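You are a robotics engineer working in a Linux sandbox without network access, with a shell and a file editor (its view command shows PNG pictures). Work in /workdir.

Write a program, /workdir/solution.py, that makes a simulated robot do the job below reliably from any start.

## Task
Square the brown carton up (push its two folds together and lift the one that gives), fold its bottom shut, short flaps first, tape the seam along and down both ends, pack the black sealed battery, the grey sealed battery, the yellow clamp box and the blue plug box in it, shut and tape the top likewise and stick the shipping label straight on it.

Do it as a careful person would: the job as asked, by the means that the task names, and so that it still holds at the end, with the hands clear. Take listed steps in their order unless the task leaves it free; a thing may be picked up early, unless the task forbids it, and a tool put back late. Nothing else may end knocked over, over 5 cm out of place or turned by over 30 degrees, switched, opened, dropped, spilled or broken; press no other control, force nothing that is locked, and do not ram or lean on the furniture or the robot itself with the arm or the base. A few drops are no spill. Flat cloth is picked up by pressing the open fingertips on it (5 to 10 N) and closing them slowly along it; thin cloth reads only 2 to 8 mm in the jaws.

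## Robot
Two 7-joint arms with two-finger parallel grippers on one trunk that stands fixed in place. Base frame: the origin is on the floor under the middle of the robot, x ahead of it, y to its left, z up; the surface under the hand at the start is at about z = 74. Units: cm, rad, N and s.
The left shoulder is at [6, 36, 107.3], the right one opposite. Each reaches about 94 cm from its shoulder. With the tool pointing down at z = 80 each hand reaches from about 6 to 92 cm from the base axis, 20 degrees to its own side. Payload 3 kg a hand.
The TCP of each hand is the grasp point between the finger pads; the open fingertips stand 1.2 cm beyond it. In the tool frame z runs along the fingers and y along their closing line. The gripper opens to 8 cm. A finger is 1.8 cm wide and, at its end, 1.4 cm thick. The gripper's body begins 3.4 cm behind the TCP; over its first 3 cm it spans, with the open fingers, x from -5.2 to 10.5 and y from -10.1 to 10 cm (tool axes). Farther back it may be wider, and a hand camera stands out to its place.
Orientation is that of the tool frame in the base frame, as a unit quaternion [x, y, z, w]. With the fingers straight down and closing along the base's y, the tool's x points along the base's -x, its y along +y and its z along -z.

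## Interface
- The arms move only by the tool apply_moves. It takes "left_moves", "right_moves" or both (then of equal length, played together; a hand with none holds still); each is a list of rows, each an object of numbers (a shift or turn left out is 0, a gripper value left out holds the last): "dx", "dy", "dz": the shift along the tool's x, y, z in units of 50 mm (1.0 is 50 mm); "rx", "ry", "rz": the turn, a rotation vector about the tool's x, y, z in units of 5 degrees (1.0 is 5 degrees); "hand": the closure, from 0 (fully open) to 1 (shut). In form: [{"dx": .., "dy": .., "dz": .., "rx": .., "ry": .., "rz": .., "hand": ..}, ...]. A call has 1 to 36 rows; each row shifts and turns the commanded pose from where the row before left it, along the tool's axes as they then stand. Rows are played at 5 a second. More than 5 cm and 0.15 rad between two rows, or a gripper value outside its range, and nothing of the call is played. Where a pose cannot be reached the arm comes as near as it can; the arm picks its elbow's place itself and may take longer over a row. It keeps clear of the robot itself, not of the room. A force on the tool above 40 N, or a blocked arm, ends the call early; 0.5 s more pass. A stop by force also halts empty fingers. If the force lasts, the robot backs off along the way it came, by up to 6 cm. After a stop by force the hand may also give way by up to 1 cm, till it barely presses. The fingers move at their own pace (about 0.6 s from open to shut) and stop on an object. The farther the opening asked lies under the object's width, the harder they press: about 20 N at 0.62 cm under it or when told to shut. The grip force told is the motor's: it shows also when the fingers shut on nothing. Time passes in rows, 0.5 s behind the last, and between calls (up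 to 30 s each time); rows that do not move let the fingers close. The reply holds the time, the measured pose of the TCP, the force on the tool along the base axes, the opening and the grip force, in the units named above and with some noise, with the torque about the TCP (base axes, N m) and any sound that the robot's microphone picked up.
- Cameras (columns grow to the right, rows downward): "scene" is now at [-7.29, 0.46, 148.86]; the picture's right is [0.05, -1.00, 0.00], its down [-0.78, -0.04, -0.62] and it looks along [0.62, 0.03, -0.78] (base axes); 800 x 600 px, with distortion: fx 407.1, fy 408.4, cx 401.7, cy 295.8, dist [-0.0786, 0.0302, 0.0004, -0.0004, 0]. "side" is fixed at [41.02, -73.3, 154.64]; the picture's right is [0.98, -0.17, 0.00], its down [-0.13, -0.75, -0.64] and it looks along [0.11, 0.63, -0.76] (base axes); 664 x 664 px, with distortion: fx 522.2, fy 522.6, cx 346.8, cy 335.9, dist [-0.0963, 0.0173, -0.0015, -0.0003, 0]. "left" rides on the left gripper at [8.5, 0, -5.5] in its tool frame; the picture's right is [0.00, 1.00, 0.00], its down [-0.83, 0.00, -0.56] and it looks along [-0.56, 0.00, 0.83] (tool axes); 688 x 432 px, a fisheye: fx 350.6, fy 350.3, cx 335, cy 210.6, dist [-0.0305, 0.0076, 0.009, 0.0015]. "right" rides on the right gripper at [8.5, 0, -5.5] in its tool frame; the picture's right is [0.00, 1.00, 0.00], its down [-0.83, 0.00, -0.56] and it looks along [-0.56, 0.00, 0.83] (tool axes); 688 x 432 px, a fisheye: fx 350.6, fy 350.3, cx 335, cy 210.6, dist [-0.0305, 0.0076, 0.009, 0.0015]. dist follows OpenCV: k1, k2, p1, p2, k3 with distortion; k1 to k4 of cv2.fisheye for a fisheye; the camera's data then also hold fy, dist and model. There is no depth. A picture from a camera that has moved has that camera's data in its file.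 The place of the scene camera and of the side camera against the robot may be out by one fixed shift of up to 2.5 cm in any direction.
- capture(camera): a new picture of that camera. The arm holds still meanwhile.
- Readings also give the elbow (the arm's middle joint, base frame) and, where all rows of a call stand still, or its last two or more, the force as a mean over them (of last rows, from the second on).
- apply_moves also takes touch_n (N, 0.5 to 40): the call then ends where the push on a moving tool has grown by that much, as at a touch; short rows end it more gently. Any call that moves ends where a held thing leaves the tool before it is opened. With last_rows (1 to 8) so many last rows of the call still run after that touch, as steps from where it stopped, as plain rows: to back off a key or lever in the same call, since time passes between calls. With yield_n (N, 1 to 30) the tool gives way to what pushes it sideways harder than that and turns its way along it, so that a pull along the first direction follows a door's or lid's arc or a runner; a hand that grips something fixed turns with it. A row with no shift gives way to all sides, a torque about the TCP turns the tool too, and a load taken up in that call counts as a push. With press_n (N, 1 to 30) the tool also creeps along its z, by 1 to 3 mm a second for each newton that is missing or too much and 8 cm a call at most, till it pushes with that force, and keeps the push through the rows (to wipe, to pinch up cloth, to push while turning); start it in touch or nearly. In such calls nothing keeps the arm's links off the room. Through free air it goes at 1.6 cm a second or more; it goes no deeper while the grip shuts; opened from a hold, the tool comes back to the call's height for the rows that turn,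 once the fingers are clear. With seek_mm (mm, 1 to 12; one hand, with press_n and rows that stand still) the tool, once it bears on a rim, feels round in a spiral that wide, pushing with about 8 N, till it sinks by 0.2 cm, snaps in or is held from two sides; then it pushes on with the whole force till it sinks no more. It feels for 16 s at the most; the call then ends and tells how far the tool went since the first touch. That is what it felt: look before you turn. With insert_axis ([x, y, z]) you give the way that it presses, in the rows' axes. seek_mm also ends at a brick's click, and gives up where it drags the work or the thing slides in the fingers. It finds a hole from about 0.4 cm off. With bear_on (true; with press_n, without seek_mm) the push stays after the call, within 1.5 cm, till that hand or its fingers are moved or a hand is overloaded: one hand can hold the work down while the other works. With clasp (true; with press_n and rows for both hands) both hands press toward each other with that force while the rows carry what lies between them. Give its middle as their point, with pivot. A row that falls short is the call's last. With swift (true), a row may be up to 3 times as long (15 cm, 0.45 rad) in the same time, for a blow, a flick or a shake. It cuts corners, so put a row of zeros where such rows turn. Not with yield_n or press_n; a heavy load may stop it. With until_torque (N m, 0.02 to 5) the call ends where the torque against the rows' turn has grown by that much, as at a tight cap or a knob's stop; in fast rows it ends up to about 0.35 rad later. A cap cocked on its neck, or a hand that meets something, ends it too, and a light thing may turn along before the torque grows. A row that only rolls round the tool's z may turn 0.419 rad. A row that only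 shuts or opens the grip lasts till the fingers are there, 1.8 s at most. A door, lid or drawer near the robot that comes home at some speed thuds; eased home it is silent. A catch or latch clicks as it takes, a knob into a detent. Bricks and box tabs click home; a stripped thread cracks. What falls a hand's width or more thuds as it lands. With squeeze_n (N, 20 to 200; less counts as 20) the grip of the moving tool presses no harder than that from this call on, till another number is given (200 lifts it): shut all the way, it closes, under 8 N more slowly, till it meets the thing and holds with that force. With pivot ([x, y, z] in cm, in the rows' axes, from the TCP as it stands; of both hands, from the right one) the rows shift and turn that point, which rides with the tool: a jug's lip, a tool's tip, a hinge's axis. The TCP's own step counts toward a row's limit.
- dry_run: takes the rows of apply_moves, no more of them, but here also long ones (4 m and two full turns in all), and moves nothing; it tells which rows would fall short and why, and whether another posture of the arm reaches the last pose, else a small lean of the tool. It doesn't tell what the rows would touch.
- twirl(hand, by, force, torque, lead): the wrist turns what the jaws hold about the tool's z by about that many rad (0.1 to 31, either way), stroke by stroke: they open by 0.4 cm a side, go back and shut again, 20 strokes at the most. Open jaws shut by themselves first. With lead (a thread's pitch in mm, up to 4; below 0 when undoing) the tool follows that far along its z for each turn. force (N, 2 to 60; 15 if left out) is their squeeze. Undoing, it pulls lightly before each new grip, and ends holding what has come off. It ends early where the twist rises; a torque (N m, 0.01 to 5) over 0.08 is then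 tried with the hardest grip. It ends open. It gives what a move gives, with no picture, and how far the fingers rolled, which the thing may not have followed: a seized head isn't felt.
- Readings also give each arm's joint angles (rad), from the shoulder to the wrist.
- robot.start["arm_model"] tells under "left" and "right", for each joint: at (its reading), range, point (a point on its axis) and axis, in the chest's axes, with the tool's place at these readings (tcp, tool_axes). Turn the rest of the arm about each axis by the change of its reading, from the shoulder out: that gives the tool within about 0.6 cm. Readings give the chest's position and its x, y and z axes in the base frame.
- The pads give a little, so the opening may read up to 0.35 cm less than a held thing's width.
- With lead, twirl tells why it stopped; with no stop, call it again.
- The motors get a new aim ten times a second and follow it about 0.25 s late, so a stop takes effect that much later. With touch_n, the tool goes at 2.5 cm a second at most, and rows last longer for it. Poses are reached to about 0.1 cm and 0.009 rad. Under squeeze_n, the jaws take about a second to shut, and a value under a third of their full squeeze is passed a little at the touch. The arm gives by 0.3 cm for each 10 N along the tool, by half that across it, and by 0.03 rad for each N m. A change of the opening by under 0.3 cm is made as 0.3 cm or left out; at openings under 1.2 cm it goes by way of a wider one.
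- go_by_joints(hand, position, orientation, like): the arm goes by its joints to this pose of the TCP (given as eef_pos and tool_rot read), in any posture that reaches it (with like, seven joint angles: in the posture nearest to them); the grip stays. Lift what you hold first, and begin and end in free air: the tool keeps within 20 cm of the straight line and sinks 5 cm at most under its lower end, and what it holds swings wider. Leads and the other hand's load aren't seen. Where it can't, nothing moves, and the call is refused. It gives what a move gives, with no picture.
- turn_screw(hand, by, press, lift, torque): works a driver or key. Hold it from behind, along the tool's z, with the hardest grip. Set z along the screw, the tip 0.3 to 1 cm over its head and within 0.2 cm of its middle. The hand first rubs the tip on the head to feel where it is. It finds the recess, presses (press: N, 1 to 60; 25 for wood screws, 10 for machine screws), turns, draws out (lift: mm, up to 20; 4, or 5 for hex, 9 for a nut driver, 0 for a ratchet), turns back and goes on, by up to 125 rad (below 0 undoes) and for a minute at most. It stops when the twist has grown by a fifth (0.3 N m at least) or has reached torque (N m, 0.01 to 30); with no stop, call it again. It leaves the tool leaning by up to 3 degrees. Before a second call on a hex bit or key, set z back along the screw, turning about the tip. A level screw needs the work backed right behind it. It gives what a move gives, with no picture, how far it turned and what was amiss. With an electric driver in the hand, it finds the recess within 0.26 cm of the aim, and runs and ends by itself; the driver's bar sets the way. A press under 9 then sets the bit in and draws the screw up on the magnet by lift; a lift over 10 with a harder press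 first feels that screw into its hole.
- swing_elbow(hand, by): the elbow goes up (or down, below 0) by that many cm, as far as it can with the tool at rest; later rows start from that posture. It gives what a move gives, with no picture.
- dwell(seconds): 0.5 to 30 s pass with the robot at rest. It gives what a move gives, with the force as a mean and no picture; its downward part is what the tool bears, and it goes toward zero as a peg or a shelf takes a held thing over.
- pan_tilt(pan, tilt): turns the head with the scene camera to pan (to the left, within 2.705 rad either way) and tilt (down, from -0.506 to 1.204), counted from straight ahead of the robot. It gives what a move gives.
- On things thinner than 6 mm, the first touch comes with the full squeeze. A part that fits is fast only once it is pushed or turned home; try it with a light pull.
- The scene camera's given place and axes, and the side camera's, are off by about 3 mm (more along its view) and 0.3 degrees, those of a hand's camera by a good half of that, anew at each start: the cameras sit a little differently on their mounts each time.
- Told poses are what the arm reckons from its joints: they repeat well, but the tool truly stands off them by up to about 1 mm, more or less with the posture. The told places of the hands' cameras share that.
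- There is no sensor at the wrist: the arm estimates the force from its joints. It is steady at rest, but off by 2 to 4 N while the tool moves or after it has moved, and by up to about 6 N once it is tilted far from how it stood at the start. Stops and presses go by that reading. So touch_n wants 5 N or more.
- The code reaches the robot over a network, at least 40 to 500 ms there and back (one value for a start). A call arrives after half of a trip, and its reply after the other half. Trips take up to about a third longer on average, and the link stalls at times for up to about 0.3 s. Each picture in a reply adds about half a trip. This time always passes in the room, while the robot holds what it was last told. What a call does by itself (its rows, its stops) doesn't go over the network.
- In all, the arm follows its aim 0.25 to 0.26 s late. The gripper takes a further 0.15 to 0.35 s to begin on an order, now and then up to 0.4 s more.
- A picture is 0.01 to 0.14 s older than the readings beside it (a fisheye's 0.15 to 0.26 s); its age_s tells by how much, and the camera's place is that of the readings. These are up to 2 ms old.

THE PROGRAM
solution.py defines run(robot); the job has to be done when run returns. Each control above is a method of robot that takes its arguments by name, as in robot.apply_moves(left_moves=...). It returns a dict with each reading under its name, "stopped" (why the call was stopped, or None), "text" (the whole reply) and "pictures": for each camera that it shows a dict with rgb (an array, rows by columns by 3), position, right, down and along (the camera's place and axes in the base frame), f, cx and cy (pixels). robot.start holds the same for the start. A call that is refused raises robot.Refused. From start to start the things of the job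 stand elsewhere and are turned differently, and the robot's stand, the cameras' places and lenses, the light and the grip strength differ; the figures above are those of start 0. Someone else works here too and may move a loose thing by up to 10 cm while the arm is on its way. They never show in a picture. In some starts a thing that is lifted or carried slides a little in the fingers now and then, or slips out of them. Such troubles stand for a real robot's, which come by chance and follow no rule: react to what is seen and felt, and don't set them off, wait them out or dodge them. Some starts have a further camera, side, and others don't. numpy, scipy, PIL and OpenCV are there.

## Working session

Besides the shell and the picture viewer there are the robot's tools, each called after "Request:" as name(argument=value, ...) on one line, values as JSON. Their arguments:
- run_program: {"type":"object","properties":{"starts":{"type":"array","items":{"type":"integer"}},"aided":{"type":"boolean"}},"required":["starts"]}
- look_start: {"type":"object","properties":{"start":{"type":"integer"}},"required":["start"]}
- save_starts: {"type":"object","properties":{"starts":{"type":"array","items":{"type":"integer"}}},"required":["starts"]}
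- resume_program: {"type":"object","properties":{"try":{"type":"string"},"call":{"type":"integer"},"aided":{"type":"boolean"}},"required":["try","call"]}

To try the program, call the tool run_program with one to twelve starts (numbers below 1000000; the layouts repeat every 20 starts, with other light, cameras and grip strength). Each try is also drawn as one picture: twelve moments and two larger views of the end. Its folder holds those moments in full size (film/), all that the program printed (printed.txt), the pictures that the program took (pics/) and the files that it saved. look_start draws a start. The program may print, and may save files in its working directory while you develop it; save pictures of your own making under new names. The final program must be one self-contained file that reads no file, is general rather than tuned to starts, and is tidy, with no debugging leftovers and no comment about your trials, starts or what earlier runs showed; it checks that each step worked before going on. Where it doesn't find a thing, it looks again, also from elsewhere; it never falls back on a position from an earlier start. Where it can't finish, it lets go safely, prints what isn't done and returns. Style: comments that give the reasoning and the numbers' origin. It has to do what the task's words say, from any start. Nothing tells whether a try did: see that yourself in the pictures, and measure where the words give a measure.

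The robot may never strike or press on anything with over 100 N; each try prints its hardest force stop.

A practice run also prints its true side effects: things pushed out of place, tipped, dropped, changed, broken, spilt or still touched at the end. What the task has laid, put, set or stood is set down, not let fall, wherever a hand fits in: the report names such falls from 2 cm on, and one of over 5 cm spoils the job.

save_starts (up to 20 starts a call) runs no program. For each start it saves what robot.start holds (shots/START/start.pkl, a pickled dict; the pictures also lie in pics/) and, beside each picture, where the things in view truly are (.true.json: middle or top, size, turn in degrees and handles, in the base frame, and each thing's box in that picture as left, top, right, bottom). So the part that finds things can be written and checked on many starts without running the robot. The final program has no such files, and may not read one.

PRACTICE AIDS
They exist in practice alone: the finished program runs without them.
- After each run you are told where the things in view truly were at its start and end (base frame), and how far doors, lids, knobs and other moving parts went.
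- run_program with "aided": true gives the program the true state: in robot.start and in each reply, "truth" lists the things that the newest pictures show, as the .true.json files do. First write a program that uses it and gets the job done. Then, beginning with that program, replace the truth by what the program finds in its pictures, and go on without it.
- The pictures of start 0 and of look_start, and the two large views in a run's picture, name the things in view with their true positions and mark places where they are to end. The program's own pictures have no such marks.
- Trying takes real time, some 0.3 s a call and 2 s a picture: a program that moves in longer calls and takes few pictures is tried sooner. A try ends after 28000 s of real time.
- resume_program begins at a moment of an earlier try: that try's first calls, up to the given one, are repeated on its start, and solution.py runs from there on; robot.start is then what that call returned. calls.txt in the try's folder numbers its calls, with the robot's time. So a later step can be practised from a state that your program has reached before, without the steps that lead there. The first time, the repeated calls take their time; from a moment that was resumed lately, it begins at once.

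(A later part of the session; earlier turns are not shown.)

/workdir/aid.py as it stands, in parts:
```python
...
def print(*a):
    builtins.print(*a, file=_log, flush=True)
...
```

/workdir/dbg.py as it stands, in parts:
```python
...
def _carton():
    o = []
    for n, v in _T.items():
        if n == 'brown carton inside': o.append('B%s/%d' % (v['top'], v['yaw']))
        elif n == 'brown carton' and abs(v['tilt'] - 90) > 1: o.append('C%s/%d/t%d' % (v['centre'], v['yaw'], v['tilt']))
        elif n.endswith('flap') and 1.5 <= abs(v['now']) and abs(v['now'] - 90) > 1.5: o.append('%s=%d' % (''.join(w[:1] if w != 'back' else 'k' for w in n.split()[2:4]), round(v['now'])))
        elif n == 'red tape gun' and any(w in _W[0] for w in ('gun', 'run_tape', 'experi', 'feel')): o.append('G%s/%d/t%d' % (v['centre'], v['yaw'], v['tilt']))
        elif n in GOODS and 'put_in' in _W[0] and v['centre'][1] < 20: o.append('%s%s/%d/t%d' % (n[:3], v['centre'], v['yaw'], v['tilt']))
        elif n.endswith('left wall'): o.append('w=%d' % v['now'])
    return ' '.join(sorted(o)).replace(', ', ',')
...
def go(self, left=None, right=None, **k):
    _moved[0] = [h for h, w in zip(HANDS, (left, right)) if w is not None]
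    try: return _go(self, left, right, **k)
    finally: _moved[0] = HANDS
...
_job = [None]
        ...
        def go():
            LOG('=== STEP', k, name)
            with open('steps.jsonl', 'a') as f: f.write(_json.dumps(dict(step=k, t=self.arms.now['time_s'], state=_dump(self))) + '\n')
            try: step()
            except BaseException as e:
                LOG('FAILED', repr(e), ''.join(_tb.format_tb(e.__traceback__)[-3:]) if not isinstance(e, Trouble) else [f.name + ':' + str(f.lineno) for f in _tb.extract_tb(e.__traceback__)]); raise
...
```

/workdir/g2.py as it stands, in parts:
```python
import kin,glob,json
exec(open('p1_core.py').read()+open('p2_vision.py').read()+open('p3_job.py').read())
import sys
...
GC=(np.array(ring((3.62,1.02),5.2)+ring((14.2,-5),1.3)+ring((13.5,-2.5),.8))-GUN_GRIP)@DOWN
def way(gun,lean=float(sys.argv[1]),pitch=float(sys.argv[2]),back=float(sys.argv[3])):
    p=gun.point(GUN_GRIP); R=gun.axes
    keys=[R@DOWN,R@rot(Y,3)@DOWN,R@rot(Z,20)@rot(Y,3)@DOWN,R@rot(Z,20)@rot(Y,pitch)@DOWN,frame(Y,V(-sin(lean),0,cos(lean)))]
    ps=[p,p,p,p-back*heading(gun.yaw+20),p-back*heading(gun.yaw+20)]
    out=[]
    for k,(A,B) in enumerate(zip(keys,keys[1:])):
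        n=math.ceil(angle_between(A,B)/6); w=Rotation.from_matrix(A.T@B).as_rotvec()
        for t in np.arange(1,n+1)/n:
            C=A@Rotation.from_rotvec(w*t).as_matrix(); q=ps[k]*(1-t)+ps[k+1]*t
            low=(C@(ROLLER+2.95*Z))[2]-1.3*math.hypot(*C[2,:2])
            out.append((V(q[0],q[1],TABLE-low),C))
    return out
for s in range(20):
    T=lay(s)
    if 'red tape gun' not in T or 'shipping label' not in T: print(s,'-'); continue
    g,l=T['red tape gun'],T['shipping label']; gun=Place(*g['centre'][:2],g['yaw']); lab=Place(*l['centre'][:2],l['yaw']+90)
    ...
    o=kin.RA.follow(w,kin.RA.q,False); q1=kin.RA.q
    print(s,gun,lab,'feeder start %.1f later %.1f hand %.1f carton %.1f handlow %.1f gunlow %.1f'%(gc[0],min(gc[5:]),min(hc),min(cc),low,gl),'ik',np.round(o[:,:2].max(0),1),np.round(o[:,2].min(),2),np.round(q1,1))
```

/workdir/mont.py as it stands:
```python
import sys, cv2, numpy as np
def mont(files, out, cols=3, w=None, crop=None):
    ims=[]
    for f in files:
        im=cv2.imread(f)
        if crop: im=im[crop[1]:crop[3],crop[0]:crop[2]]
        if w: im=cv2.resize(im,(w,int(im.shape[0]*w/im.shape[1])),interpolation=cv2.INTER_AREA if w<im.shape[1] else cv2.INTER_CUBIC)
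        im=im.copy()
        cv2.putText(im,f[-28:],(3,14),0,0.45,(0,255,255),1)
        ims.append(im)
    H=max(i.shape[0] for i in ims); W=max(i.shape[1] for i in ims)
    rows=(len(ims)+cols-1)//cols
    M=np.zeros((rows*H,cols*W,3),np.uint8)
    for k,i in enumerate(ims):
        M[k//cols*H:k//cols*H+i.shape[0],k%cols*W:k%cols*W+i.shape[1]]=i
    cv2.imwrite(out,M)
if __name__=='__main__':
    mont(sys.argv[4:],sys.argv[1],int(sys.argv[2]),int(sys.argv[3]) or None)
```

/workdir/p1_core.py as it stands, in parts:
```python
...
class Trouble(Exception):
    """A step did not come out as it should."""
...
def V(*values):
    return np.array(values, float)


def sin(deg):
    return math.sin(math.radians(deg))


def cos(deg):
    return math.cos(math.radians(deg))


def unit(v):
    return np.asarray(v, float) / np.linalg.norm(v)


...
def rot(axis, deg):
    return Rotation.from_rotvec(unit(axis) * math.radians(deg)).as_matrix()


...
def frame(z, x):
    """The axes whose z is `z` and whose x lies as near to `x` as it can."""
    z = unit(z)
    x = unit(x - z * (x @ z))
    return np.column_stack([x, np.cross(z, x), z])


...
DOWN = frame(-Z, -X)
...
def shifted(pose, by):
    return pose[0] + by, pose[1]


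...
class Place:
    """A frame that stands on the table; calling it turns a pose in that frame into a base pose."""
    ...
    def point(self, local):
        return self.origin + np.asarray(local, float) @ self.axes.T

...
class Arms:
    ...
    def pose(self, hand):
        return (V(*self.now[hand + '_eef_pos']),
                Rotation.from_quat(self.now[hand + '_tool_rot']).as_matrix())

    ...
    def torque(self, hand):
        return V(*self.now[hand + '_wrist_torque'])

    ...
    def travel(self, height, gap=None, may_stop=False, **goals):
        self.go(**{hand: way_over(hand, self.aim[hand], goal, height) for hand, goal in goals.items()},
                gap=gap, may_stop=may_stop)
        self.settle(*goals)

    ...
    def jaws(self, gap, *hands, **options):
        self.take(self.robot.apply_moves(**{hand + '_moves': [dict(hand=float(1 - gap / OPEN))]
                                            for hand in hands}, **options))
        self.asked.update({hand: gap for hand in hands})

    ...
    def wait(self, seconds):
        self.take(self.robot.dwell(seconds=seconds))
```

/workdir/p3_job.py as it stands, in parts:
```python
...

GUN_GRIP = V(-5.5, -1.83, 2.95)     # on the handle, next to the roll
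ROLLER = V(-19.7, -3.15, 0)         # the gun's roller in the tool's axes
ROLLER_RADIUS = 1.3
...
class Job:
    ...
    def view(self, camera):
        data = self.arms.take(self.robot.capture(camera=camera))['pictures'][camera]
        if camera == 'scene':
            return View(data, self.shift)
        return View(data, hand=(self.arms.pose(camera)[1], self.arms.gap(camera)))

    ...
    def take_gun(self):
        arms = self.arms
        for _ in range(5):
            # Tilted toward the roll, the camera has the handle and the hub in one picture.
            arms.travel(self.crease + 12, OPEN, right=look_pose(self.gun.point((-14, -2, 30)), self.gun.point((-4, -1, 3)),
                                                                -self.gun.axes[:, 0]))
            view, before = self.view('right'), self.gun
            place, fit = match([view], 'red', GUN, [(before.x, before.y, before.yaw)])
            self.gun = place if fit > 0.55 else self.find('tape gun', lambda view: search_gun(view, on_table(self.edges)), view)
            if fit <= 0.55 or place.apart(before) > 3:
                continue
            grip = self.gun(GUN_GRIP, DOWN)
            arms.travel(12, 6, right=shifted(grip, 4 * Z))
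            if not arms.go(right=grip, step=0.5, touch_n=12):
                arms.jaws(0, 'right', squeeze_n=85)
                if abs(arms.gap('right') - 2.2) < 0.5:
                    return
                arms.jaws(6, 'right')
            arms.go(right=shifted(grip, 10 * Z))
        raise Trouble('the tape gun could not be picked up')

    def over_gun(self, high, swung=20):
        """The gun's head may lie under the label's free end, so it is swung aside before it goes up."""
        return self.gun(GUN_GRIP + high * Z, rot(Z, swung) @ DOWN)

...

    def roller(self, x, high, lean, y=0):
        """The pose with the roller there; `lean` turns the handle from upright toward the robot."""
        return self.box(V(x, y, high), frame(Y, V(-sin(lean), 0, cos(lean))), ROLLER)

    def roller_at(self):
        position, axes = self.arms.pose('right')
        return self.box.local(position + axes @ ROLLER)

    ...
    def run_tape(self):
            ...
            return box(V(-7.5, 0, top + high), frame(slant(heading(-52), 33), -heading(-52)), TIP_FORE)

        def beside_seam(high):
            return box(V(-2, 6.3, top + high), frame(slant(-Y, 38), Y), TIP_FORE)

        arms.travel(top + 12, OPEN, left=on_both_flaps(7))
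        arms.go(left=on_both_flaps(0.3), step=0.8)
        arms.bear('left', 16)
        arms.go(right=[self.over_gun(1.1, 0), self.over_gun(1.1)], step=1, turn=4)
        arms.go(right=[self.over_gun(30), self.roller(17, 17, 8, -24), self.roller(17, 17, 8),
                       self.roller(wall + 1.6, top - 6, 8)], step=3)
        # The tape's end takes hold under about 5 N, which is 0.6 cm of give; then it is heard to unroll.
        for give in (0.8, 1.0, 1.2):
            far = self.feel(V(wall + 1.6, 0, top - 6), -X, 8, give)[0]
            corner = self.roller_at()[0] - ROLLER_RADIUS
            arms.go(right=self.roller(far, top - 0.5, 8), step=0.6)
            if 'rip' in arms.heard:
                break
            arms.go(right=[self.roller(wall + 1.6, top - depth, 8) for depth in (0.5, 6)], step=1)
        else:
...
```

```bash
cd /workdir && python3 - <<'E'
s=open('g2.py').read()
a=s.index("def way("); b=s.index("for s in range(20)")
s=s[:a]+'''def way(gun,lean=float(sys.argv[1]),swing=float(sys.argv[2]),back=float(sys.argv[3])):
    grip=gun.point(GUN_GRIP+0.7*Z); out=[]
    def rim(axes): return axes@(ROLLER+2.95*Z)-1.3*unit(Z-axes[2,2]*axes[:,2])
    for t in np.linspace(0,1,6): out.append((grip-back*t*gun.axes[:,0],gun.axes@rot(Z,swing*t)@rot(Y,2)@DOWN))
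    p,A=out[-1]; B=frame(Y,V(-sin(lean),0,cos(lean))); w=Rotation.from_matrix(A.T@B).as_rotvec(); foot=p+rim(A)
    for t in np.arange(1,21)/20:
        C=A@Rotation.from_rotvec(w*t).as_matrix(); out.append((foot-rim(C),C))
    return out
'''+s[b:]
s=s.replace("print(s,'-'); ","").replace("print(s,gun,lab,","print(s,")
open('g2.py','w').write(s)
E
python3 g2.py 30 20 2 | cut -c1-200;  python3 g2.py 30 15 4 | cut -c1-200
```

```text
0 feeder start 3.7 later 3.7 hand 14.8 carton 32.1 handlow 2.4 gunlow -0.0 ik [0. 0.] 0.43 [-0.5  0.6 -0.   2.   1.1  1.9 -0. ]
1 feeder start 2.5 later 5.1 hand 14.3 carton 17.2 handlow 2.4 gunlow -0.0 ik [0. 0.] 0.02 [-0.6  0.2  0.3  2.6  1.2  1.6 -0.2]
2 feeder start 1.6 later 3.5 hand 13.1 carton 15.3 handlow 2.4 gunlow -0.0 ik [0. 0.] 0.17 [-0.5  0.3  0.2  2.4  1.3  1.6 -0.1]
3 feeder start 1.5 later 3.3 hand 12.9 carton 23.5 handlow 2.4 gunlow -0.0 ik [0. 0.] 0.06 [-0.5  0.3 -0.1  2.5  1.1  1.8 -0.2]
4 feeder start 3.4 later 3.4 hand 14.6 carton 23.9 handlow 2.4 gunlow -0.0 ik [0. 0.] 0.18 [-0.5  0.4 -0.   2.4  1.1  1.8 -0.2]
6 feeder start 1.5 later 3.1 hand 12.5 carton 23.0 handlow 2.4 gunlow -0.0 ik [0. 0.] 0.34 [-0.5  0.4  0.1  2.2  1.2  1.7 -0.1]
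7 feeder start 1.5 later 3.2 hand 12.9 carton 27.9 handlow 2.4 gunlow -0.0 ik [0. 0.] 0.09 [-0.4  0.4 -0.2  2.4  1.   1.9 -0.2]
8 feeder start 11.1 later 5.2 hand 16.9 carton 25.0 handlow 2.4 gunlow -0.0 ik [0. 0.] 0.56 [-0.6  0.7  0.2  1.7  1.1  1.7  0.1]
9 feeder start 2.7 later 4.0 hand 14.3 carton 15.8 handlow 2.4 gunlow -0.0 ik [0. 0.] 0.03 [-0.7  0.3  0.3  2.6  1.2  1.6 -0.2]
10 feeder start 1.6 later 3.6 hand 13.3 carton 35.3 handlow 2.4 gunlow -0.0 ik [0. 0.] 0.62 [-0.6  0.7  0.   1.8  1.1  1.9  0.1]
12 feeder start 2.1 later 4.8 hand 14.1 carton 26.5 handlow 2.4 gunlow -0.0 ik [0. 0.] 0.09 [-0.4  0.3 -0.2  2.4  1.   1.8 -0.2]
14 feeder start 1.5 later 3.8 hand 13.6 carton 19.3 handlow 2.4 gunlow -0.0 ik [0. 0.] 0.12 [-0.3  0.3 -0.   2.5  1.2  1.7 -0.2]
16 feeder start 4.4 later 3.7 hand 15.5 carton 18.0 handlow 2.4 gunlow -0.0 ik [0. 0.] 0.32 [-0.5  0.4  0.2  2.3  1.3  1.7 -0.1]
17 feeder start 1.5 later 3.1 hand 12.5 carton 18.0 handlow 2.4 gunlow -0.0 ik [0. 0.] 0.47 [-0.5  0.5  0.2  2.1  1.3  1.6 -0. ]
0 feeder start 3.7 later 4.3 hand 16.4 carton 33.9 handlow 2.4 gunlow -0.0 ik [0. 0.] 0.4 [-0.6  0.6 -0.1  2.   1.   1.9 -0. ]
1 feeder start 2.5 later 5.4 hand 14.6 carton 19.1 handlow 2.4 gunlow -0.0 ik [1.2 1.1] 0.0 [-0.7  0.3  0.2  2.6  1.1  1.7 -0.2]
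2 feeder start 1.6 later 3.8 hand 13.6 carton 17.3 handlow 2.4 gunlow -0.0 ik [0. 0.] 0.13 [-0.6  0.3  0.2  2.4  1.2  1.6 -0.1]
3 feeder start 1.5 later 3.5 hand 13.3 carton 25.5 handlow 2.4 gunlow -0.0 ik [0. 0.] 0.03 [-0.5  0.3 -0.1  2.4  1.   1.8 -0.2]
4 feeder start 3.4 later 4.0 hand 16.2 carton 25.8 handlow 2.4 gunlow -0.0 ik [0. 0.] 0.15 [-0.5  0.4 -0.   2.3  1.1  1.8 -0.2]
6 feeder start 1.5 later 3.4 hand 13.0 carton 25.0 handlow 2.4 gunlow -0.0 ik [0. 0.] 0.3 [-0.5  0.5  0.   2.2  1.1  1.8 -0.1]
7 feeder start 1.5 later 3.5 hand 14.0 carton 29.9 handlow 2.4 gunlow -0.0 ik [0. 0.] 0.07 [-0.4  0.4 -0.3  2.4  1.   1.9 -0.2]
8 feeder start 11.1 later 7.0 hand 18.5 carton 26.5 handlow 2.4 gunlow -0.0 ik [0. 0.] 0.51 [-0.6  0.7  0.2  1.8  1.1  1.8  0.1]
9 feeder start 2.7 later 4.3 hand 15.7 carton 17.8 handlow 2.4 gunlow -0.0 ik [0.7 0.7] 0.0 [-0.7  0.3  0.3  2.6  1.2  1.6 -0.2]
10 feeder start 1.6 later 4.0 hand 14.4 carton 37.2 handlow 2.4 gunlow -0.0 ik [0. 0.] 0.59 [-0.6  0.7 -0.   1.8  1.1  2.   0.1]
12 feeder start 2.1 later 5.0 hand 14.8 carton 28.4 handlow 2.4 gunlow -0.0 ik [0. 0.] 0.07 [-0.4  0.4 -0.3  2.4  1.   1.9 -0.2]
14 feeder start 1.5 later 3.8 hand 14.4 carton 21.3 handlow 2.4 gunlow -0.0 ik [0. 0.] 0.09 [-0.5  0.3  0.   2.5  1.1  1.7 -0.2]
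16 feeder start 4.4 later 5.0 hand 17.2 carton 20.0 handlow 2.4 gunlow -0.0 ik [0. 0.] 0.28 [-0.5  0.4  0.1  2.3  1.2  1.7 -0.1]
17 feeder start 1.5 later 3.4 hand 13.0 carton 20.0 handlow 2.4 gunlow -0.0 ik [0. 0.] 0.43 [-0.5  0.5  0.2  2.1  1.2  1.7 -0. ]
```

```bash
cd /workdir && python3 - <<'E'
s=open('p3_job.py').read()
a=s.index("    def over_gun("); b=s.index("    def roller(")
s=s[:a]+'''    def raising_gun(self):
        """From the gun lying to the gun upright, with its head on the table all the way.

        Held out level it would turn in the fingers by its own weight; upright it can't. Its head
        may lie under the label's free end, so it is first swung aside.
        """
        def rim(axes):
            """From the TCP to the lowest point of the roller."""
            return axes @ (ROLLER + GUN_GRIP[2] * Z) - ROLLER_RADIUS * unit(Z - axes[2, 2] * axes[:, 2])

        way = [self.gun(GUN_GRIP + 0.7 * Z, rot(Z, swung) @ rot(Y, 2) @ DOWN) for swung in (0, 22)]
        position, level = way[-1]
        turn = Rotation.from_matrix(level.T @ frame(Y, V(-sin(30), 0, cos(30)))).as_rotvec()
        for part in np.arange(1, 17) / 16:
            axes = level @ Rotation.from_rotvec(turn * part).as_matrix()
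            way.append((position + rim(level) - rim(axes) + max(0, 6 * part - 4.5) * Z, axes))
        return way

    def return_gun(self):
        grip, way = self.gun(GUN_GRIP, DOWN), self.raising_gun()[::-1]
        self.arms.go(right=[shifted(way[0], 14 * Z), shifted(way[0], 2 * Z)], step=3.5)
        self.arms.go(right=way, step=1.6, turn=6)
        self.arms.go(right=grip, step=0.3, touch_n=10)
        self.arms.jaws(4.8, 'right')
        self.arms.go(right=shifted(grip, 12 * Z))

'''+s[b:]
s=s.replace('''        arms.go(right=[self.over_gun(1.1, 0), self.over_gun(1.1)], step=1, turn=4)
        arms.go(right=[self.over_gun(30), self.roller(17, 17, 8, -24),''','''        arms.go(right=self.raising_gun(), step=1.6, turn=6)
        self.view('right')
        arms.go(right=[shifted(arms.aim['right'], 14 * Z), self.roller(17, 17, 8, -24),''')
s=s.replace("arms.jaws(0, 'right', squeeze_n=85)\n                if abs(arms.gap('right') - 2.2) < 0.5:\n","arms.jaws(0, 'right', squeeze_n=85)\n                if abs(arms.gap('right') - 2.2) < 0.5:\n                    self.view('right')\n")
s=s.replace("        # The tape's end takes hold","        self.view('right')\n        # The tape's end takes hold")
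open('p3_job.py','w').write(s)
s=open('dbg.py').read()
s=s.replace("""o.append('G%s/%d/t%d' % (v['centre'], v['yaw'], v['tilt']))""","""o.append('G%s/%d/t%d' % (v['centre'], v['yaw'], v['tilt']) if _job[0].arms.gap('right') > 3 else 'Gh%s' % np.round((v['centre'] - _job[0].arms.pose('right')[0]) @ _job[0].arms.pose('right')[1] + V(5.5, -1.83, 0), 1).tolist())""")
open('dbg.py','w').write(s)
E
./mk last=4 064_start3 4
```

```text
try 064_start3 call 132
```

Request:
resume_program(try="064_start3", call=132, aided=true)

```text
start 3: the program ran to its end; ended at 384 s after 29 calls; force stops 0; side effects: pk carton back bottom is still touched; pk carton front bottom is still touched; pk gun is still touched; picture: runs/068_start3/film.png
truly, at the start (base frame, cm): brown carton middle [39.1, 5.9, 74.2], turned -95.0 degrees; black sealed battery middle [68.8, 19.3, 76.9], turned -55.0 degrees; brown carton inside top [34.7, 6.2, 82.8], turned -95.0 degrees; grey sealed battery middle [32.9, 28.0, 76.9], turned -74.0 degrees; yellow clamp box middle [42.6, 33.9, 76.0], turned -144.0 degrees; blue plug box middle [55.4, 25.1, 76.2], turned -166.0 degrees; shipping label middle [61.1, -36.6, 81.5], turned -86.0 degrees; carton leaflet middle [85.9, -13.5, 87.3], turned -93.0 degrees; brown carton back top flap middle [47.0, -11.9, 75.2], turned to 0.0 degrees (shut 90.0, open 0.0); brown carton right top flap middle [46.3, -15.4, 74.5], turned to -0.0 degrees (shut 90.0, open 0.0); label feeder middle [63.7, -36.4, 77.7], turned -86.0 degrees; brown carton front top flap middle [48.5, 5.0, 74.2], turned to 0.0 degrees (shut 90.0, open 0.0); brown carton back wall middle [37.7, -11.1, 75.2], turned to 178.0 degrees (shut 90.0, open 0.0); brown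 carton right wall middle [37.4, -14.6, 74.5], turned to 2.0 degrees (shut 90.0, open 0.0); brown carton left top flap middle [48.4, 8.6, 74.9], turned to 0.0 degrees (shut 90.0, open 0.0); brown carton left wall middle [39.5, 9.4, 74.9], turned to 2.0 degrees (shut 90.0, open 0.0)
truly, at the end (base frame, cm): brown carton middle [52.8, 15.8, 87.6], turned 180.0 degrees; black sealed battery middle [62.1, 49.0, 76.9], turned 0.0 degrees; grey sealed battery middle [70.0, 44.6, 76.9], turned -90.0 degrees; yellow clamp box middle [71.0, 33.9, 76.0], turned 90.0 degrees; blue plug box middle [76.0, 27.1, 76.2], turned -180.0 degrees; shipping label middle [61.1, -36.6, 81.5], turned -86.0 degrees; brown carton right bottom flap middle [44.8, 7.1, 92.3], turned to 90.0 degrees (shut 90.0, open 0.0); brown carton right wall middle [40.5, 7.2, 87.6], turned to 89.0 degrees (shut 90.0, open 0.0); red tape gun middle [67.0, 7.0, 101.7], turned 1.0 degrees; brown carton back bottom flap middle [52.5, 2.8, 92.7], turned to 90.3 degrees (shut 90.0, open 0.0); brown carton front bottom flap middle [52.8, 11.5, 92.7], turned to 90.3 degrees (shut 90.0, open 0.0); brown carton back wall middle [52.5, -1.5, 87.6], turned to 91.0 degrees (shut 90.0, open 0.0); brown carton right top flap middle [40.5, 7.2, 78.6], turned to 0.0 degrees (shut 90.0, open 0.0); brown carton back top flap middle [52.5, -1.4, 78.3], turned to 2.1 degrees (shut 90.0, open 0.0); brown carton front top flap middle [52.8, 15.8, 78.3], turned to 0.9 degrees (shut 90.0, open 0.0); brown carton left top flap middle [64.8, 7.1, 78.7], turned to 0.2 degrees (shut 90.0, open 0.0)
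truly, parts that move: brown carton back top flap turns from 90 (shut) to 0 (open) degrees: 0 at the start, 0 to 2.2 on the way, 2.1 at the end; brown carton right top flap turns from 90 (shut) to 0 (open) degrees: -0 at the start, -0 to -0 on the way, 0 at the end; brown carton front top flap turns from 90 (shut) to 0 (open) degrees: 0 at the start, 0 to 1.9 on the way, 0.9 at the end; brown carton back wall turns from 90 (shut) to 0 (open) degrees: 178 at the start, 90.9 to 178 on the way, 91 at the end; brown carton right wall turns from 90 (shut) to 0 (open) degrees: 2 at the start, 2 to 89.1 on the way, 89 at the end; brown carton left top flap turns from 90 (shut) to 0 (open) degrees: 0 at the start, 0 to 0.2 on the way, 0.2 at the end; brown carton left wall turns from 90 (shut) to 0 (open) degrees: 2 at the start, 2 to 89 on the way, 89 at the end; brown carton front bottom flap turns from 90 (shut) to 0 (open) degrees: 52.9 at the start, 52.9 to 90.3 on the way, 90.3 at the end
Stopped: the roller did not meet the carton. Not done: taping the bottom.
```

```bash
cd /workdir && W=170 ./lg 068 | sed -n '8,$p' | sed -E 's/ [fkrl][bt]=-?[0-9]+//g' | cut -c1-150
```

```text
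 348.7 take_gun:618 L[42.0,42.0,110.0] F[-0,-0,1] g8.0 R[35.9,-45.9,77.0] F[-1,1,1] g2.2/24N B[52.6,7.2,92.1]/-180 Gh[-0.3,-0.1,0.1]  
 348.7 take_gun:620 PIC ['right']
       > take_gun ((39.4, -41.2, 35.1 deg), '[39.7, -41.1, 76.9] 35.0 t0')
 351.8 run_tape:688 L[43.9,7.0,101.4] F[0,-1,-0] g8.0 B[52.6,7.2,92.1]/-180 Gh[-0.4,-0.1,0.0] w=89 J[0.4,-0.3,0.3,2.7,0.9,0.2,-1.0]  
 354.3 run_tape:689 L[44.0,7.2,94.8] F[2,-1,8] g8.0 B[52.6,7.5,92.1]/180 Gh[-0.4,-0.1,0.0]  
 356.0 run_tape:690 L[44.1,6.8,94.3] F[-3,-0,16] g8.0 B[52.8,7.2,92.1]/180 Gh[-0.3,-0.1,0.0]  
 363.9 run_tape:691 R[42.0,-32.9,94.9] F[0,0,-6] g2.2/23N B[52.8,7.2,92.1]/180 Gh[-0.4,-0.2,0.2]  
 364.8 run_tape:691 R[42.7,-33.0,95.4] F[0,1,-5] g2.2/23N B[52.8,7.1,92.1]/180 Gh[-0.4,-0.1,0.1]  
 364.8 run_tape:692 PIC ['right']
 371.3 run_tape:693 R[66.9,7.0,106.9] F[0,-2,-4] g2.2/24N B[52.8,7.2,92.1]/180 Gh[-0.4,-0.2,0.2] w=89  
 371.3 run_tape:695 PIC ['right']
 373.0 feel:672 R[66.2,7.0,106.9] F[3,-2,-5] g2.2/24N B[52.8,7.2,92.1]/180 Gh[-0.4,-0.1,0.2] w=89  
 373.9 feel:672 R[65.9,7.0,106.9] F[3,-2,-5] g2.2/23N B[52.8,7.2,92.1]/180 Gh[-0.4,-0.0,0.1] w=89  
 374.8 feel:672 R[65.6,7.0,106.9] F[4,-1,-4] g2.2/23N B[52.8,7.2,92.1]/180 Gh[-0.4,0.0,0.1] w=89  
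 375.7 feel:672 R[65.3,7.0,106.9] F[4,-1,-5] g2.2/24N B[52.8,7.2,92.1]/180 Gh[-0.4,0.1,0.1] w=89  
 376.6 feel:672 R[65.1,7.0,106.9] F[4,-0,-5] g2.3/23N B[52.8,7.2,92.1]/180 Gh[-0.3,0.1,0.1] w=89  
 377.7 feel:672 R[64.8,7.0,106.9] F[6,-0,-4] g2.3/23N B[52.8,7.2,92.1]/180 Gh[-0.3,0.3,0.2] w=89  
 378.6 feel:672 R[64.6,7.0,106.9] F[7,-0,-4] g2.3/23N B[52.8,7.2,92.1]/180 Gh[-0.4,0.3,0.1] w=89  
 379.5 feel:672 R[64.5,6.9,106.9] F[7,-0,-4] g2.4/24N B[52.8,7.2,92.1]/180 Gh[-0.3,0.4,0.1] w=89  
 380.4 feel:672 R[64.2,6.9,106.9] F[7,-1,-4] g2.4/23N B[52.8,7.2,92.1]/180 Gh[-0.3,0.5,0.1] w=89  
 381.3 feel:672 R[64.1,6.9,106.9] F[6,0,-4] g2.4/23N B[52.8,7.2,92.1]/180 Gh[-0.3,0.6,0.1] w=89  
 382.2 feel:672 R[63.9,6.9,107.0] F[6,0,-4] g2.4/24N B[52.8,7.2,92.1]/180 Gh[-0.3,0.7,0.1] w=89  
 383.2 feel:672 R[63.7,7.0,107.0] F[6,-1,-4] g2.5/23N B[52.8,7.2,92.1]/180 Gh[-0.3,0.6,0.1] w=89  
 384.1 feel:672 R[63.5,6.9,107.0] F[6,-1,-5] g2.5/23N B[52.8,7.2,92.1]/180 Gh[-0.3,0.7,0.1] w=89  
FAILED Trouble('the roller did not meet the carton') ['go:1744', 'tape:1508', 'run_tape:1459', 'g:1717', 'feel:1436']
```

```bash
cd /workdir && grep -n "37[0-3]\.[0-9] s" runs/068_start3/calls.txt; cat > x1.py <<'E'
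def experiment(j,a):
    top=j.crease+1.5*BOARD; wall=LONG+BOARD/2+ROLLER_RADIUS
    a.aim['right']=j.roller(wall+1.6,top-6,8)
    free=(V(wall+1.6,0,top-6)-j.roller_at())
    LOG('free',free)
    for x in (14.2,13.9,13.7,13.5,13.3,13.0,12.6,12.0,11.4):
        a.go(right=j.roller(x,top-6,8),step=.4); a.wait(1)
        LOG('   x',x,'lag',np.round(V(x,0,top-6)-j.roller_at()-free,2),'T',np.round(a.pose('right')[1].T@a.torque('right'),2))
        a.go(right=j.roller(x,top-3.5,8),step=.6)
        LOG('   x',x,'lag',np.round(V(x,0,top-3.5)-j.roller_at()-free,2))
        if 'rip' in a.heard: break
        a.go(right=[j.roller(wall+1.6,top-3.5,8),j.roller(wall+1.6,top-6,8)],step=1)
E
./mk x=x1.py 068 4
```

```text
147:147 371.3 s apply_moves
148:148 371.5 s capture
149:149 373.0 s apply_moves
150:150 373.9 s apply_moves
try 068_start3 call 132
```

Request:
resume_program(try="068_start3", call=147, aided=true)

```text
start 3: the program ran to its end; ended at 437 s after 36 calls; force stops 0; side effects: pk carton back bottom is still touched; pk carton front bottom is still touched; pk gun is still touched; picture: runs/069_start3/film.png
truly, at the start (base frame, cm): brown carton middle [39.1, 5.9, 74.2], turned -95.0 degrees; black sealed battery middle [68.8, 19.3, 76.9], turned -55.0 degrees; brown carton inside top [34.7, 6.2, 82.8], turned -95.0 degrees; grey sealed battery middle [32.9, 28.0, 76.9], turned -74.0 degrees; yellow clamp box middle [42.6, 33.9, 76.0], turned -144.0 degrees; blue plug box middle [55.4, 25.1, 76.2], turned -166.0 degrees; shipping label middle [61.1, -36.6, 81.5], turned -86.0 degrees; carton leaflet middle [85.9, -13.5, 87.3], turned -93.0 degrees; brown carton back top flap middle [47.0, -11.9, 75.2], turned to 0.0 degrees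 (shut 90.0, open 0.0); brown carton right top flap middle [46.3, -15.4, 74.5], turned to -0.0 degrees (shut 90.0, open 0.0); label feeder middle [63.7, -36.4, 77.7], turned -86.0 degrees; brown carton front top flap middle [48.5, 5.0, 74.2], turned to 0.0 degrees (shut 90.0, open 0.0); brown carton back wall middle [37.7, -11.1, 75.2], turned to 178.0 degrees (shut 90.0, open 0.0); brown carton right wall middle [37.4, -14.6, 74.5], turned to 2.0 degrees (shut 90.0, open 0.0); brown carton left top flap middle [48.4, 8.6, 74.9], turned to 0.0 degrees (shut 90.0, open 0.0); brown carton left wall middle [39.5, 9.4, 74.9], turned to 2.0 degrees (shut 90.0, open 0.0)
truly, at the end (base frame, cm): brown carton middle [52.8, 15.8, 87.6], turned 180.0 degrees; black sealed battery middle [62.1, 49.0, 76.9], turned 0.0 degrees; grey sealed battery middle [70.0, 44.6, 76.9], turned -90.0 degrees; yellow clamp box middle [71.0, 33.9, 76.0], turned 90.0 degrees; blue plug box middle [76.0, 27.1, 76.2], turned -180.0 degrees; shipping label middle [61.1, -36.6, 81.5], turned -86.0 degrees; brown carton right bottom flap middle [44.8, 7.1, 92.3], turned to 90.0 degrees (shut 90.0, open 0.0); brown carton right wall middle [40.5, 7.1, 87.6], turned to 89.0 degrees (shut 90.0, open 0.0); brown carton back bottom flap middle [52.5, 2.8, 92.7], turned to 90.3 degrees (shut 90.0, open 0.0); brown carton front bottom flap middle [52.8, 11.5, 92.7], turned to 90.3 degrees (shut 90.0, open 0.0); red tape gun middle [69.5, 7.1, 100.0], turned -5.0 degrees; brown carton back wall middle [52.5, -1.6, 87.6], turned to 91.0 degrees (shut 90.0, open 0.0); brown carton left bottom flap middle [60.5, 7.2, 92.3], turned to 90.0 degrees (shut 90.0, open 0.0); brown carton right top flap middle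 [40.5, 7.1, 78.6], turned to 0.0 degrees (shut 90.0, open 0.0); brown carton left wall middle [64.9, 7.1, 87.6], turned to 89.0 degrees (shut 90.0, open 0.0); brown carton back top flap middle [52.5, -1.4, 78.3], turned to 2.1 degrees (shut 90.0, open 0.0)
truly, parts that move: brown carton back top flap turns from 90 (shut) to 0 (open) degrees: 0 at the start, 0 to 2.2 on the way, 2.1 at the end; brown carton right top flap turns from 90 (shut) to 0 (open) degrees: -0 at the start, -0 to -0 on the way, 0 at the end; brown carton front top flap turns from 90 (shut) to 0 (open) degrees: 0 at the start, 0 to 1.9 on the way, 1.9 at the end; brown carton back wall turns from 90 (shut) to 0 (open) degrees: 178 at the start, 90.9 to 178 on the way, 91 at the end; brown carton right wall turns from 90 (shut) to 0 (open) degrees: 2 at the start, 2 to 89.1 on the way, 89 at the end; brown carton left top flap turns from 90 (shut) to 0 (open) degrees: 0 at the start, 0 to 0 on the way, 0 at the end; brown carton left wall turns from 90 (shut) to 0 (open) degrees: 2 at the start, 2 to 89 on the way, 89 at the end; brown carton front bottom flap turns from 90 (shut) to 0 (open) degrees: 52.9 at the start, 52.9 to 90.3 on the way, 90.3 at the end
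```

```bash
cd /workdir && W=170 ./lg 069 | sed -E 's/ [fkrl][bt]=-?[0-9]+//g; s/L\[42[^R]*//; s/B\[[^ ]* //; s/experiment//' | cut -c1-110 | grep -E "x |rip|free"
```

```text
free [-0.04302719  0.05945568 -0.14627765]
   x 14.2 lag [-0.55  0.1  -0.05] T [ 0.2   0.12 -0.4 ]
   x 14.2 lag [-0.5   0.08 -0.02]
   x 13.9 lag [-0.64  0.04 -0.08] T [-0.06  0.05 -0.41]
   x 13.9 lag [-0.5   0.09 -0.05]
   x 13.7 lag [-0.55  0.09 -0.07] T [ 0.24  0.05 -0.32]
   x 13.7 lag [-0.53  0.12 -0.01]
   x 13.5 lag [-0.58  0.06 -0.08] T [ 0.11 -0.01 -0.42]
   x 13.5 lag [-0.5   0.07 -0.07]
   x 13.3 lag [-0.58  0.04 -0.02] T [ 0.08  0.23 -0.47]
   x 13.3 lag [-0.45  0.1  -0.03]
   x 13.0 lag [-0.59  0.11 -0.03] T [-0.01  0.05 -0.48]
   x 13.0 lag [-0.47  0.11 -0.01]
   x 12.6 lag [-0.62  0.13 -0.06] T [-0.15  0.1  -0.46]
   x 12.6 lag [-0.46  0.13 -0.03]
   x 12.0 lag [-0.64  0.12 -0.05] T [-0.09  0.14 -0.54]
   x 12.0 lag [-0.25  0.12 -0.02]
   x 11.4 lag [-0.59  0.05 -0.09] T [-0.01  0.14 -0.53]
   x 11.4 lag [-0.19  0.12  0.  ]
```

```bash
cd /workdir && python3 - <<'E'
s=open('p3_job.py').read()
s=s.replace("GUN_GRIP = V(-5.5, -1.83, 2.95)     # on the handle, next to the roll\nROLLER = V(-19.7, -3.15, 0)  ","GUN_GRIP = V(-2.52, -1.83, 2.95)    # on the handle, with one finger against the roll\nROLLER = V(-16.72, -3.15, 0) ")
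a=s.index("            grip = self.gun(GUN_GRIP, DOWN)\n"); b=s.index("        raise Trouble('the tape gun could not be picked up')")
s=s[:a]+'''            # On the handle alone a weak grip is prised open by 4 N at the roller. So the fingers
            # slide along it until one of them bears on the roll, which they push 0.5 cm ahead.
            short = self.gun(GUN_GRIP - 2 * X, DOWN)
            arms.travel(12, 5.5, right=shifted(short, 4 * Z))
            if not arms.go(right=short, step=0.5, touch_n=12):
                arms.jaws(2.7, 'right')
                self.gun = Place(*self.gun.point(0.6 * X)[:2], self.gun.yaw)
                arms.go(right=self.gun(GUN_GRIP, DOWN), step=0.4)
                arms.jaws(0, 'right', squeeze_n=85)
                if abs(arms.gap('right') - 2.2) < 0.5:
                    self.view('right')
                    return
                arms.jaws(4, 'right')
            arms.go(right=[short, shifted(short, 10 * Z)], step=2)
'''+s[b:]
s=s.replace('''        self.arms.jaws(4.8, 'right')
        self.arms.go(right=shifted(grip, 12 * Z))''','''        self.arms.jaws(3.6, 'right')
        self.arms.go(right=[self.gun(GUN_GRIP + by, DOWN) for by in (-1.2 * X, -1.2 * X + 12 * Z)], step=2.5)''')
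open('p3_job.py','w').write(s)
s=open('dbg.py').read()
s=s.replace("V(5.5, -1.83, 0)","V(2.52, -1.83, 0)")
s=s.replace("'Gh%s' % np.round(","'Gh%s/%d/t%d' % (np.round(").replace(", 1).tolist())",", 1).tolist(), v['yaw'], v['tilt']))")
open('dbg.py','w').write(s)
E
./mk last=4 064_start3 4
```

```text
try 064_start3 call 132
```

Request:
resume_program(try="064_start3", call=132, aided=true)

```text
start 3: the program ran to its end; ended at 419 s after 45 calls; force stops 0; side effects: pk carton front bottom is still touched; pk gun is still touched; picture: runs/070_start3/film.png
truly, at the start (base frame, cm): brown carton middle [39.1, 5.9, 74.2], turned -95.0 degrees; black sealed battery middle [68.8, 19.3, 76.9], turned -55.0 degrees; brown carton inside top [34.7, 6.2, 82.8], turned -95.0 degrees; grey sealed battery middle [32.9, 28.0, 76.9], turned -74.0 degrees; yellow clamp box middle [42.6, 33.9, 76.0], turned -144.0 degrees; blue plug box middle [55.4, 25.1, 76.2], turned -166.0 degrees; shipping label middle [61.1, -36.6, 81.5], turned -86.0 degrees; carton leaflet middle [85.9, -13.5, 87.3], turned -93.0 degrees; brown carton back top flap middle [47.0, -11.9, 75.2], turned to 0.0 degrees (shut 90.0, open 0.0); brown carton right top flap middle [46.3, -15.4, 74.5], turned to -0.0 degrees (shut 90.0, open 0.0); label feeder middle [63.7, -36.4, 77.7], turned -86.0 degrees; brown carton front top flap middle [48.5, 5.0, 74.2], turned to 0.0 degrees (shut 90.0, open 0.0); brown carton back wall middle [37.7, -11.1, 75.2], turned to 178.0 degrees (shut 90.0, open 0.0); brown carton right wall middle [37.4, -14.6, 74.5], turned to 2.0 degrees (shut 90.0, open 0.0); brown carton left top flap middle [48.4, 8.6, 74.9], turned to 0.0 degrees (shut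 90.0, open 0.0); brown carton left wall middle [39.5, 9.4, 74.9], turned to 2.0 degrees (shut 90.0, open 0.0)
truly, at the end (base frame, cm): brown carton middle [52.8, 15.3, 87.6], turned -180.0 degrees; black sealed battery middle [62.1, 49.0, 76.9], turned 0.0 degrees; brown carton inside top [52.8, 6.6, 92.1], turned -180.0 degrees; grey sealed battery middle [70.0, 44.6, 76.9], turned -90.0 degrees; yellow clamp box middle [71.0, 33.9, 76.0], turned 90.0 degrees; blue plug box middle [76.0, 27.1, 76.2], turned -180.0 degrees; shipping label middle [61.1, -36.6, 81.5], turned -86.0 degrees; brown carton front bottom flap middle [52.8, 10.9, 92.7], turned to 90.3 degrees (shut 90.0, open 0.0); red tape gun middle [29.9, 7.2, 100.9], turned -1.0 degrees; brown carton right bottom flap middle [44.8, 6.5, 92.3], turned to 90.0 degrees (shut 90.0, open 0.0); brown carton back bottom flap middle [52.6, 2.2, 92.7], turned to 90.2 degrees (shut 90.0, open 0.0); brown carton right wall middle [40.5, 6.5, 87.6], turned to 88.9 degrees (shut 90.0, open 0.0); brown carton back wall middle [52.6, -2.1, 87.6], turned to 91.1 degrees (shut 90.0, open 0.0); brown carton front top flap middle [52.8, 15.4, 78.3], turned to -2.4 degrees (shut 90.0, open 0.0); brown carton right top flap middle [40.5, 6.5, 78.6], turned to 0.0 degrees (shut 90.0, open 0.0); brown carton back top flap middle [52.6, -1.7, 78.3], turned to 4.8 degrees (shut 90.0, open 0.0)
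truly, parts that move: brown carton back top flap turns from 90 (shut) to 0 (open) degrees: 0 at the start, 0 to 4.8 on the way, 4.8 at the end; brown carton right top flap turns from 90 (shut) to 0 (open) degrees: -0 at the start, -0 to -0 on the way, 0 at the end; brown carton front top flap turns from 90 (shut) to 0 (open) degrees: 0 at the start, -2.4 to 1.9 on the way, -2.4 at the end; brown carton back wall turns from 90 (shut) to 0 (open) degrees: 178 at the start, 91 to 178 on the way, 91.1 at the end; brown carton right wall turns from 90 (shut) to 0 (open) degrees: 2 at the start, 2 to 89 on the way, 88.9 at the end; brown carton left top flap turns from 90 (shut) to 0 (open) degrees: 0 at the start, 0 to 0 on the way, 0 at the end; brown carton left wall turns from 90 (shut) to 0 (open) degrees: 2 at the start, 2 to 89 on the way, 88.9 at the end; brown carton front bottom flap turns from 90 (shut) to 0 (open) degrees: 52.9 at the start, 52.9 to 90.3 on the way, 90.3 at the end
Stopped: the roller did not meet the carton. Not done: taping the bottom.
```

```bash
cd /workdir && W=220 ./lg 070 | sed -n '8,$p' | sed -E 's/ [fkrl][bt]=-?[0-9]+//g; s/L\[42[^R]*//; s/B\[[^ ]* //' | cut -c1-150
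```

```text
 348.4 take_gun:620 R[36.8,-45.2,77.0] F[0,1,-2] g2.7 Gh[-2.3,-0.1,0.1]/35/t0  
 350.5 take_gun:622 R[38.9,-43.8,76.9] F[0,-1,-2] g2.7 Gh[-0.3,-0.2,0.0]/35/t0  
 351.6 take_gun:623 R[38.9,-43.8,76.9] F[2,0,-2] g2.2/24N   
 351.6 take_gun:625 PIC ['right']
       > take_gun ((39.9, -40.8, 35.3 deg), '[40.2, -40.8, 76.9] 35.0 t0')
 354.8 run_tape:693 L[44.0,7.0,101.2] F[2,-1,-1] g8.0 Gh[-0.3,-0.1,0.1]/35/t0 w=89 J[0.4,-0.3,0.3,2.7,0.9,0.2,-1.0]  
 357.3 run_tape:694 L[44.0,7.2,94.8] F[1,-1,7] g8.0 Gh[-0.3,-0.1,0.1]/35/t0  
 359.0 run_tape:695 L[44.1,6.8,94.3] F[-2,-0,16] g8.0 Gh[-0.2,-0.0,0.0]/35/t0  
 366.9 run_tape:696 R[45.0,-33.2,92.5] F[-0,-1,-6] g2.2/23N Gh[-0.2,-0.1,0.1]/0/t88  
 367.8 run_tape:696 R[45.5,-33.4,92.9] F[1,-1,-7] g2.2/23N Gh[-0.3,-0.1,0.1]/0/t90  
 367.8 run_tape:697 PIC ['right']
 373.9 run_tape:698 R[67.4,7.2,103.8] F[0,-1,-5] g2.2/23N Gh[-0.3,-0.1,0.1]/0/t90 w=88  
 373.9 run_tape:700 PIC ['right']
 375.5 feel:677 R[66.8,7.0,103.8] F[5,0,-6] g2.2/23N Gh[-0.3,-0.1,0.0]/0/t90 w=88  
 376.4 feel:677 R[66.4,7.0,103.8] F[5,0,-6] g2.2/24N Gh[-0.3,-0.1,0.1]/1/t90 w=88  
 377.3 feel:677 R[66.2,7.0,103.8] F[6,-0,-5] g2.2/23N Gh[-0.3,-0.0,0.0]/2/t91 w=88  
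 378.2 feel:677 R[65.9,7.0,103.8] F[5,-0,-6] g2.2/23N Gh[-0.3,0.0,0.0]/4/t91 w=88  
 379.1 feel:677 R[65.7,6.9,103.8] F[4,-0,-6] g2.3/24N Gh[-0.2,0.0,0.1]/5/t91 w=88  
 380.0 feel:677 R[65.5,6.9,103.8] F[5,-1,-6] g2.3/24N Gh[-0.3,0.1,0.1]/6/t92 w=88  
 380.9 feel:677 R[65.5,6.9,103.8] F[7,-1,-7] g2.3/24N Gh[-0.3,0.1,0.1]/7/t92 w=88  
 381.8 feel:677 R[65.3,6.9,103.8] F[8,-1,-7] g2.3/24N Gh[-0.3,0.1,0.2]/7/t92 w=88  
 382.8 feel:677 R[65.2,6.9,103.8] F[8,-1,-6] g2.3/24N Gh[-0.2,0.1,0.1]/7/t92 w=88  
       > feel (array([12.62,  0.  , 12.82]), array([13.5 , -0.32, 12.8 ]))
 385.5 run_tape:705 R[65.1,7.1,109.2] F[4,-1,-5] g2.4/23N Gh[-0.3,0.2,0.1]/9/t93 rip, rip 
 387.8 run_tape:711 R[63.8,7.1,111.5] F[1,0,-3] g2.2/23N Gh[-0.5,-0.2,0.1]/14/t92 rip 
 388.7 feel:677 R[63.8,7.1,111.5] F[1,0,0] g2.2/23N Gh[-0.5,-0.1,0.1]/13/t92  
       > feel (array([11.6 ,  0.  , 20.32]), array([11.61, -0.04, 20.55]))
 391.8 run_tape:714 R[55.8,7.1,111.5] F[1,-1,4] g2.2/23N Gh[-0.5,-0.1,0.1]/12/t92 rip, rip 
 394.7 run_tape:717 L[49.5,13.5,97.8] F[0,-0,0] g8.0 Gh[-0.5,-0.1,0.2]/13/t92 w=88  
 396.2 run_tape:719 L[49.3,13.4,94.6] F[1,0,0] g8.0   
 397.9 run_tape:720 L[49.5,12.9,94.3] F[1,3,14] g8.0 Gh[-0.5,-0.1,0.1]/7/t91 w=88  
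 405.8 run_tape:723 R[31.7,7.2,107.8] F[1,-2,2] g2.3/24N Gh[-0.3,0.0,0.0]/1/t90 w=88 rip, rip, rip, rip, rip 
 410.1 run_tape:723 R[23.2,7.1,101.1] F[-0,-1,-5] g2.2/24N Gh[-0.5,-0.1,-0.0]/0/t90 w=88  
 411.2 feel:677 R[23.8,7.2,101.1] F[0,-0,-4] g2.2/24N Gh[-0.4,-0.1,-0.0]/0/t90 w=88  
 412.5 feel:677 R[24.4,7.1,101.1] F[0,-0,-4] g2.2/23N   
 413.6 feel:677 R[24.9,7.1,101.2] F[-1,-1,-4] g2.2/23N Gh[-0.4,-0.1,-0.0]/0/t90 w=88  
 414.7 feel:677 R[25.3,7.2,101.1] F[-6,0,-4] g2.2/24N Gh[-0.4,-0.2,0.0]/0/t90 w=88 rip 
 415.6 feel:677 R[25.6,7.2,101.1] F[-6,0,-4] g2.2/24N Gh[-0.5,-0.3,-0.0]/0/t90 w=88  
 416.5 feel:677 R[25.9,7.2,101.1] F[-6,0,-6] g2.3/24N Gh[-0.6,-0.4,0.0]/0/t90 w=88  
 417.4 feel:677 R[26.1,7.2,101.1] F[-5,-0,-7] g2.3/23N Gh[-0.6,-0.4,0.0]/-1/t90 w=88  
 418.3 feel:677 R[26.3,7.2,101.1] F[-4,-1,-5] g2.4/23N Gh[-0.7,-0.5,-0.1]/-1/t90 w=88  
 419.2 feel:677 R[26.5,7.2,101.1] F[-5,-2,-5] g2.4/24N Gh[-0.6,-0.5,0.0]/-1/t90 w=88  
FAILED Trouble('the roller did not meet the carton') ['go:1749', 'tape:1513', 'run_tape:1486', 'g:1722', 'feel:1441']
```

```bash
cd /workdir && python3 mont.py v/a.png 3 460 $(ls runs/070_start3/pics/*.png | tail -3) $(ls runs/068_start3/pics/*.png | tail -3)
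```

```text
(no output)
```

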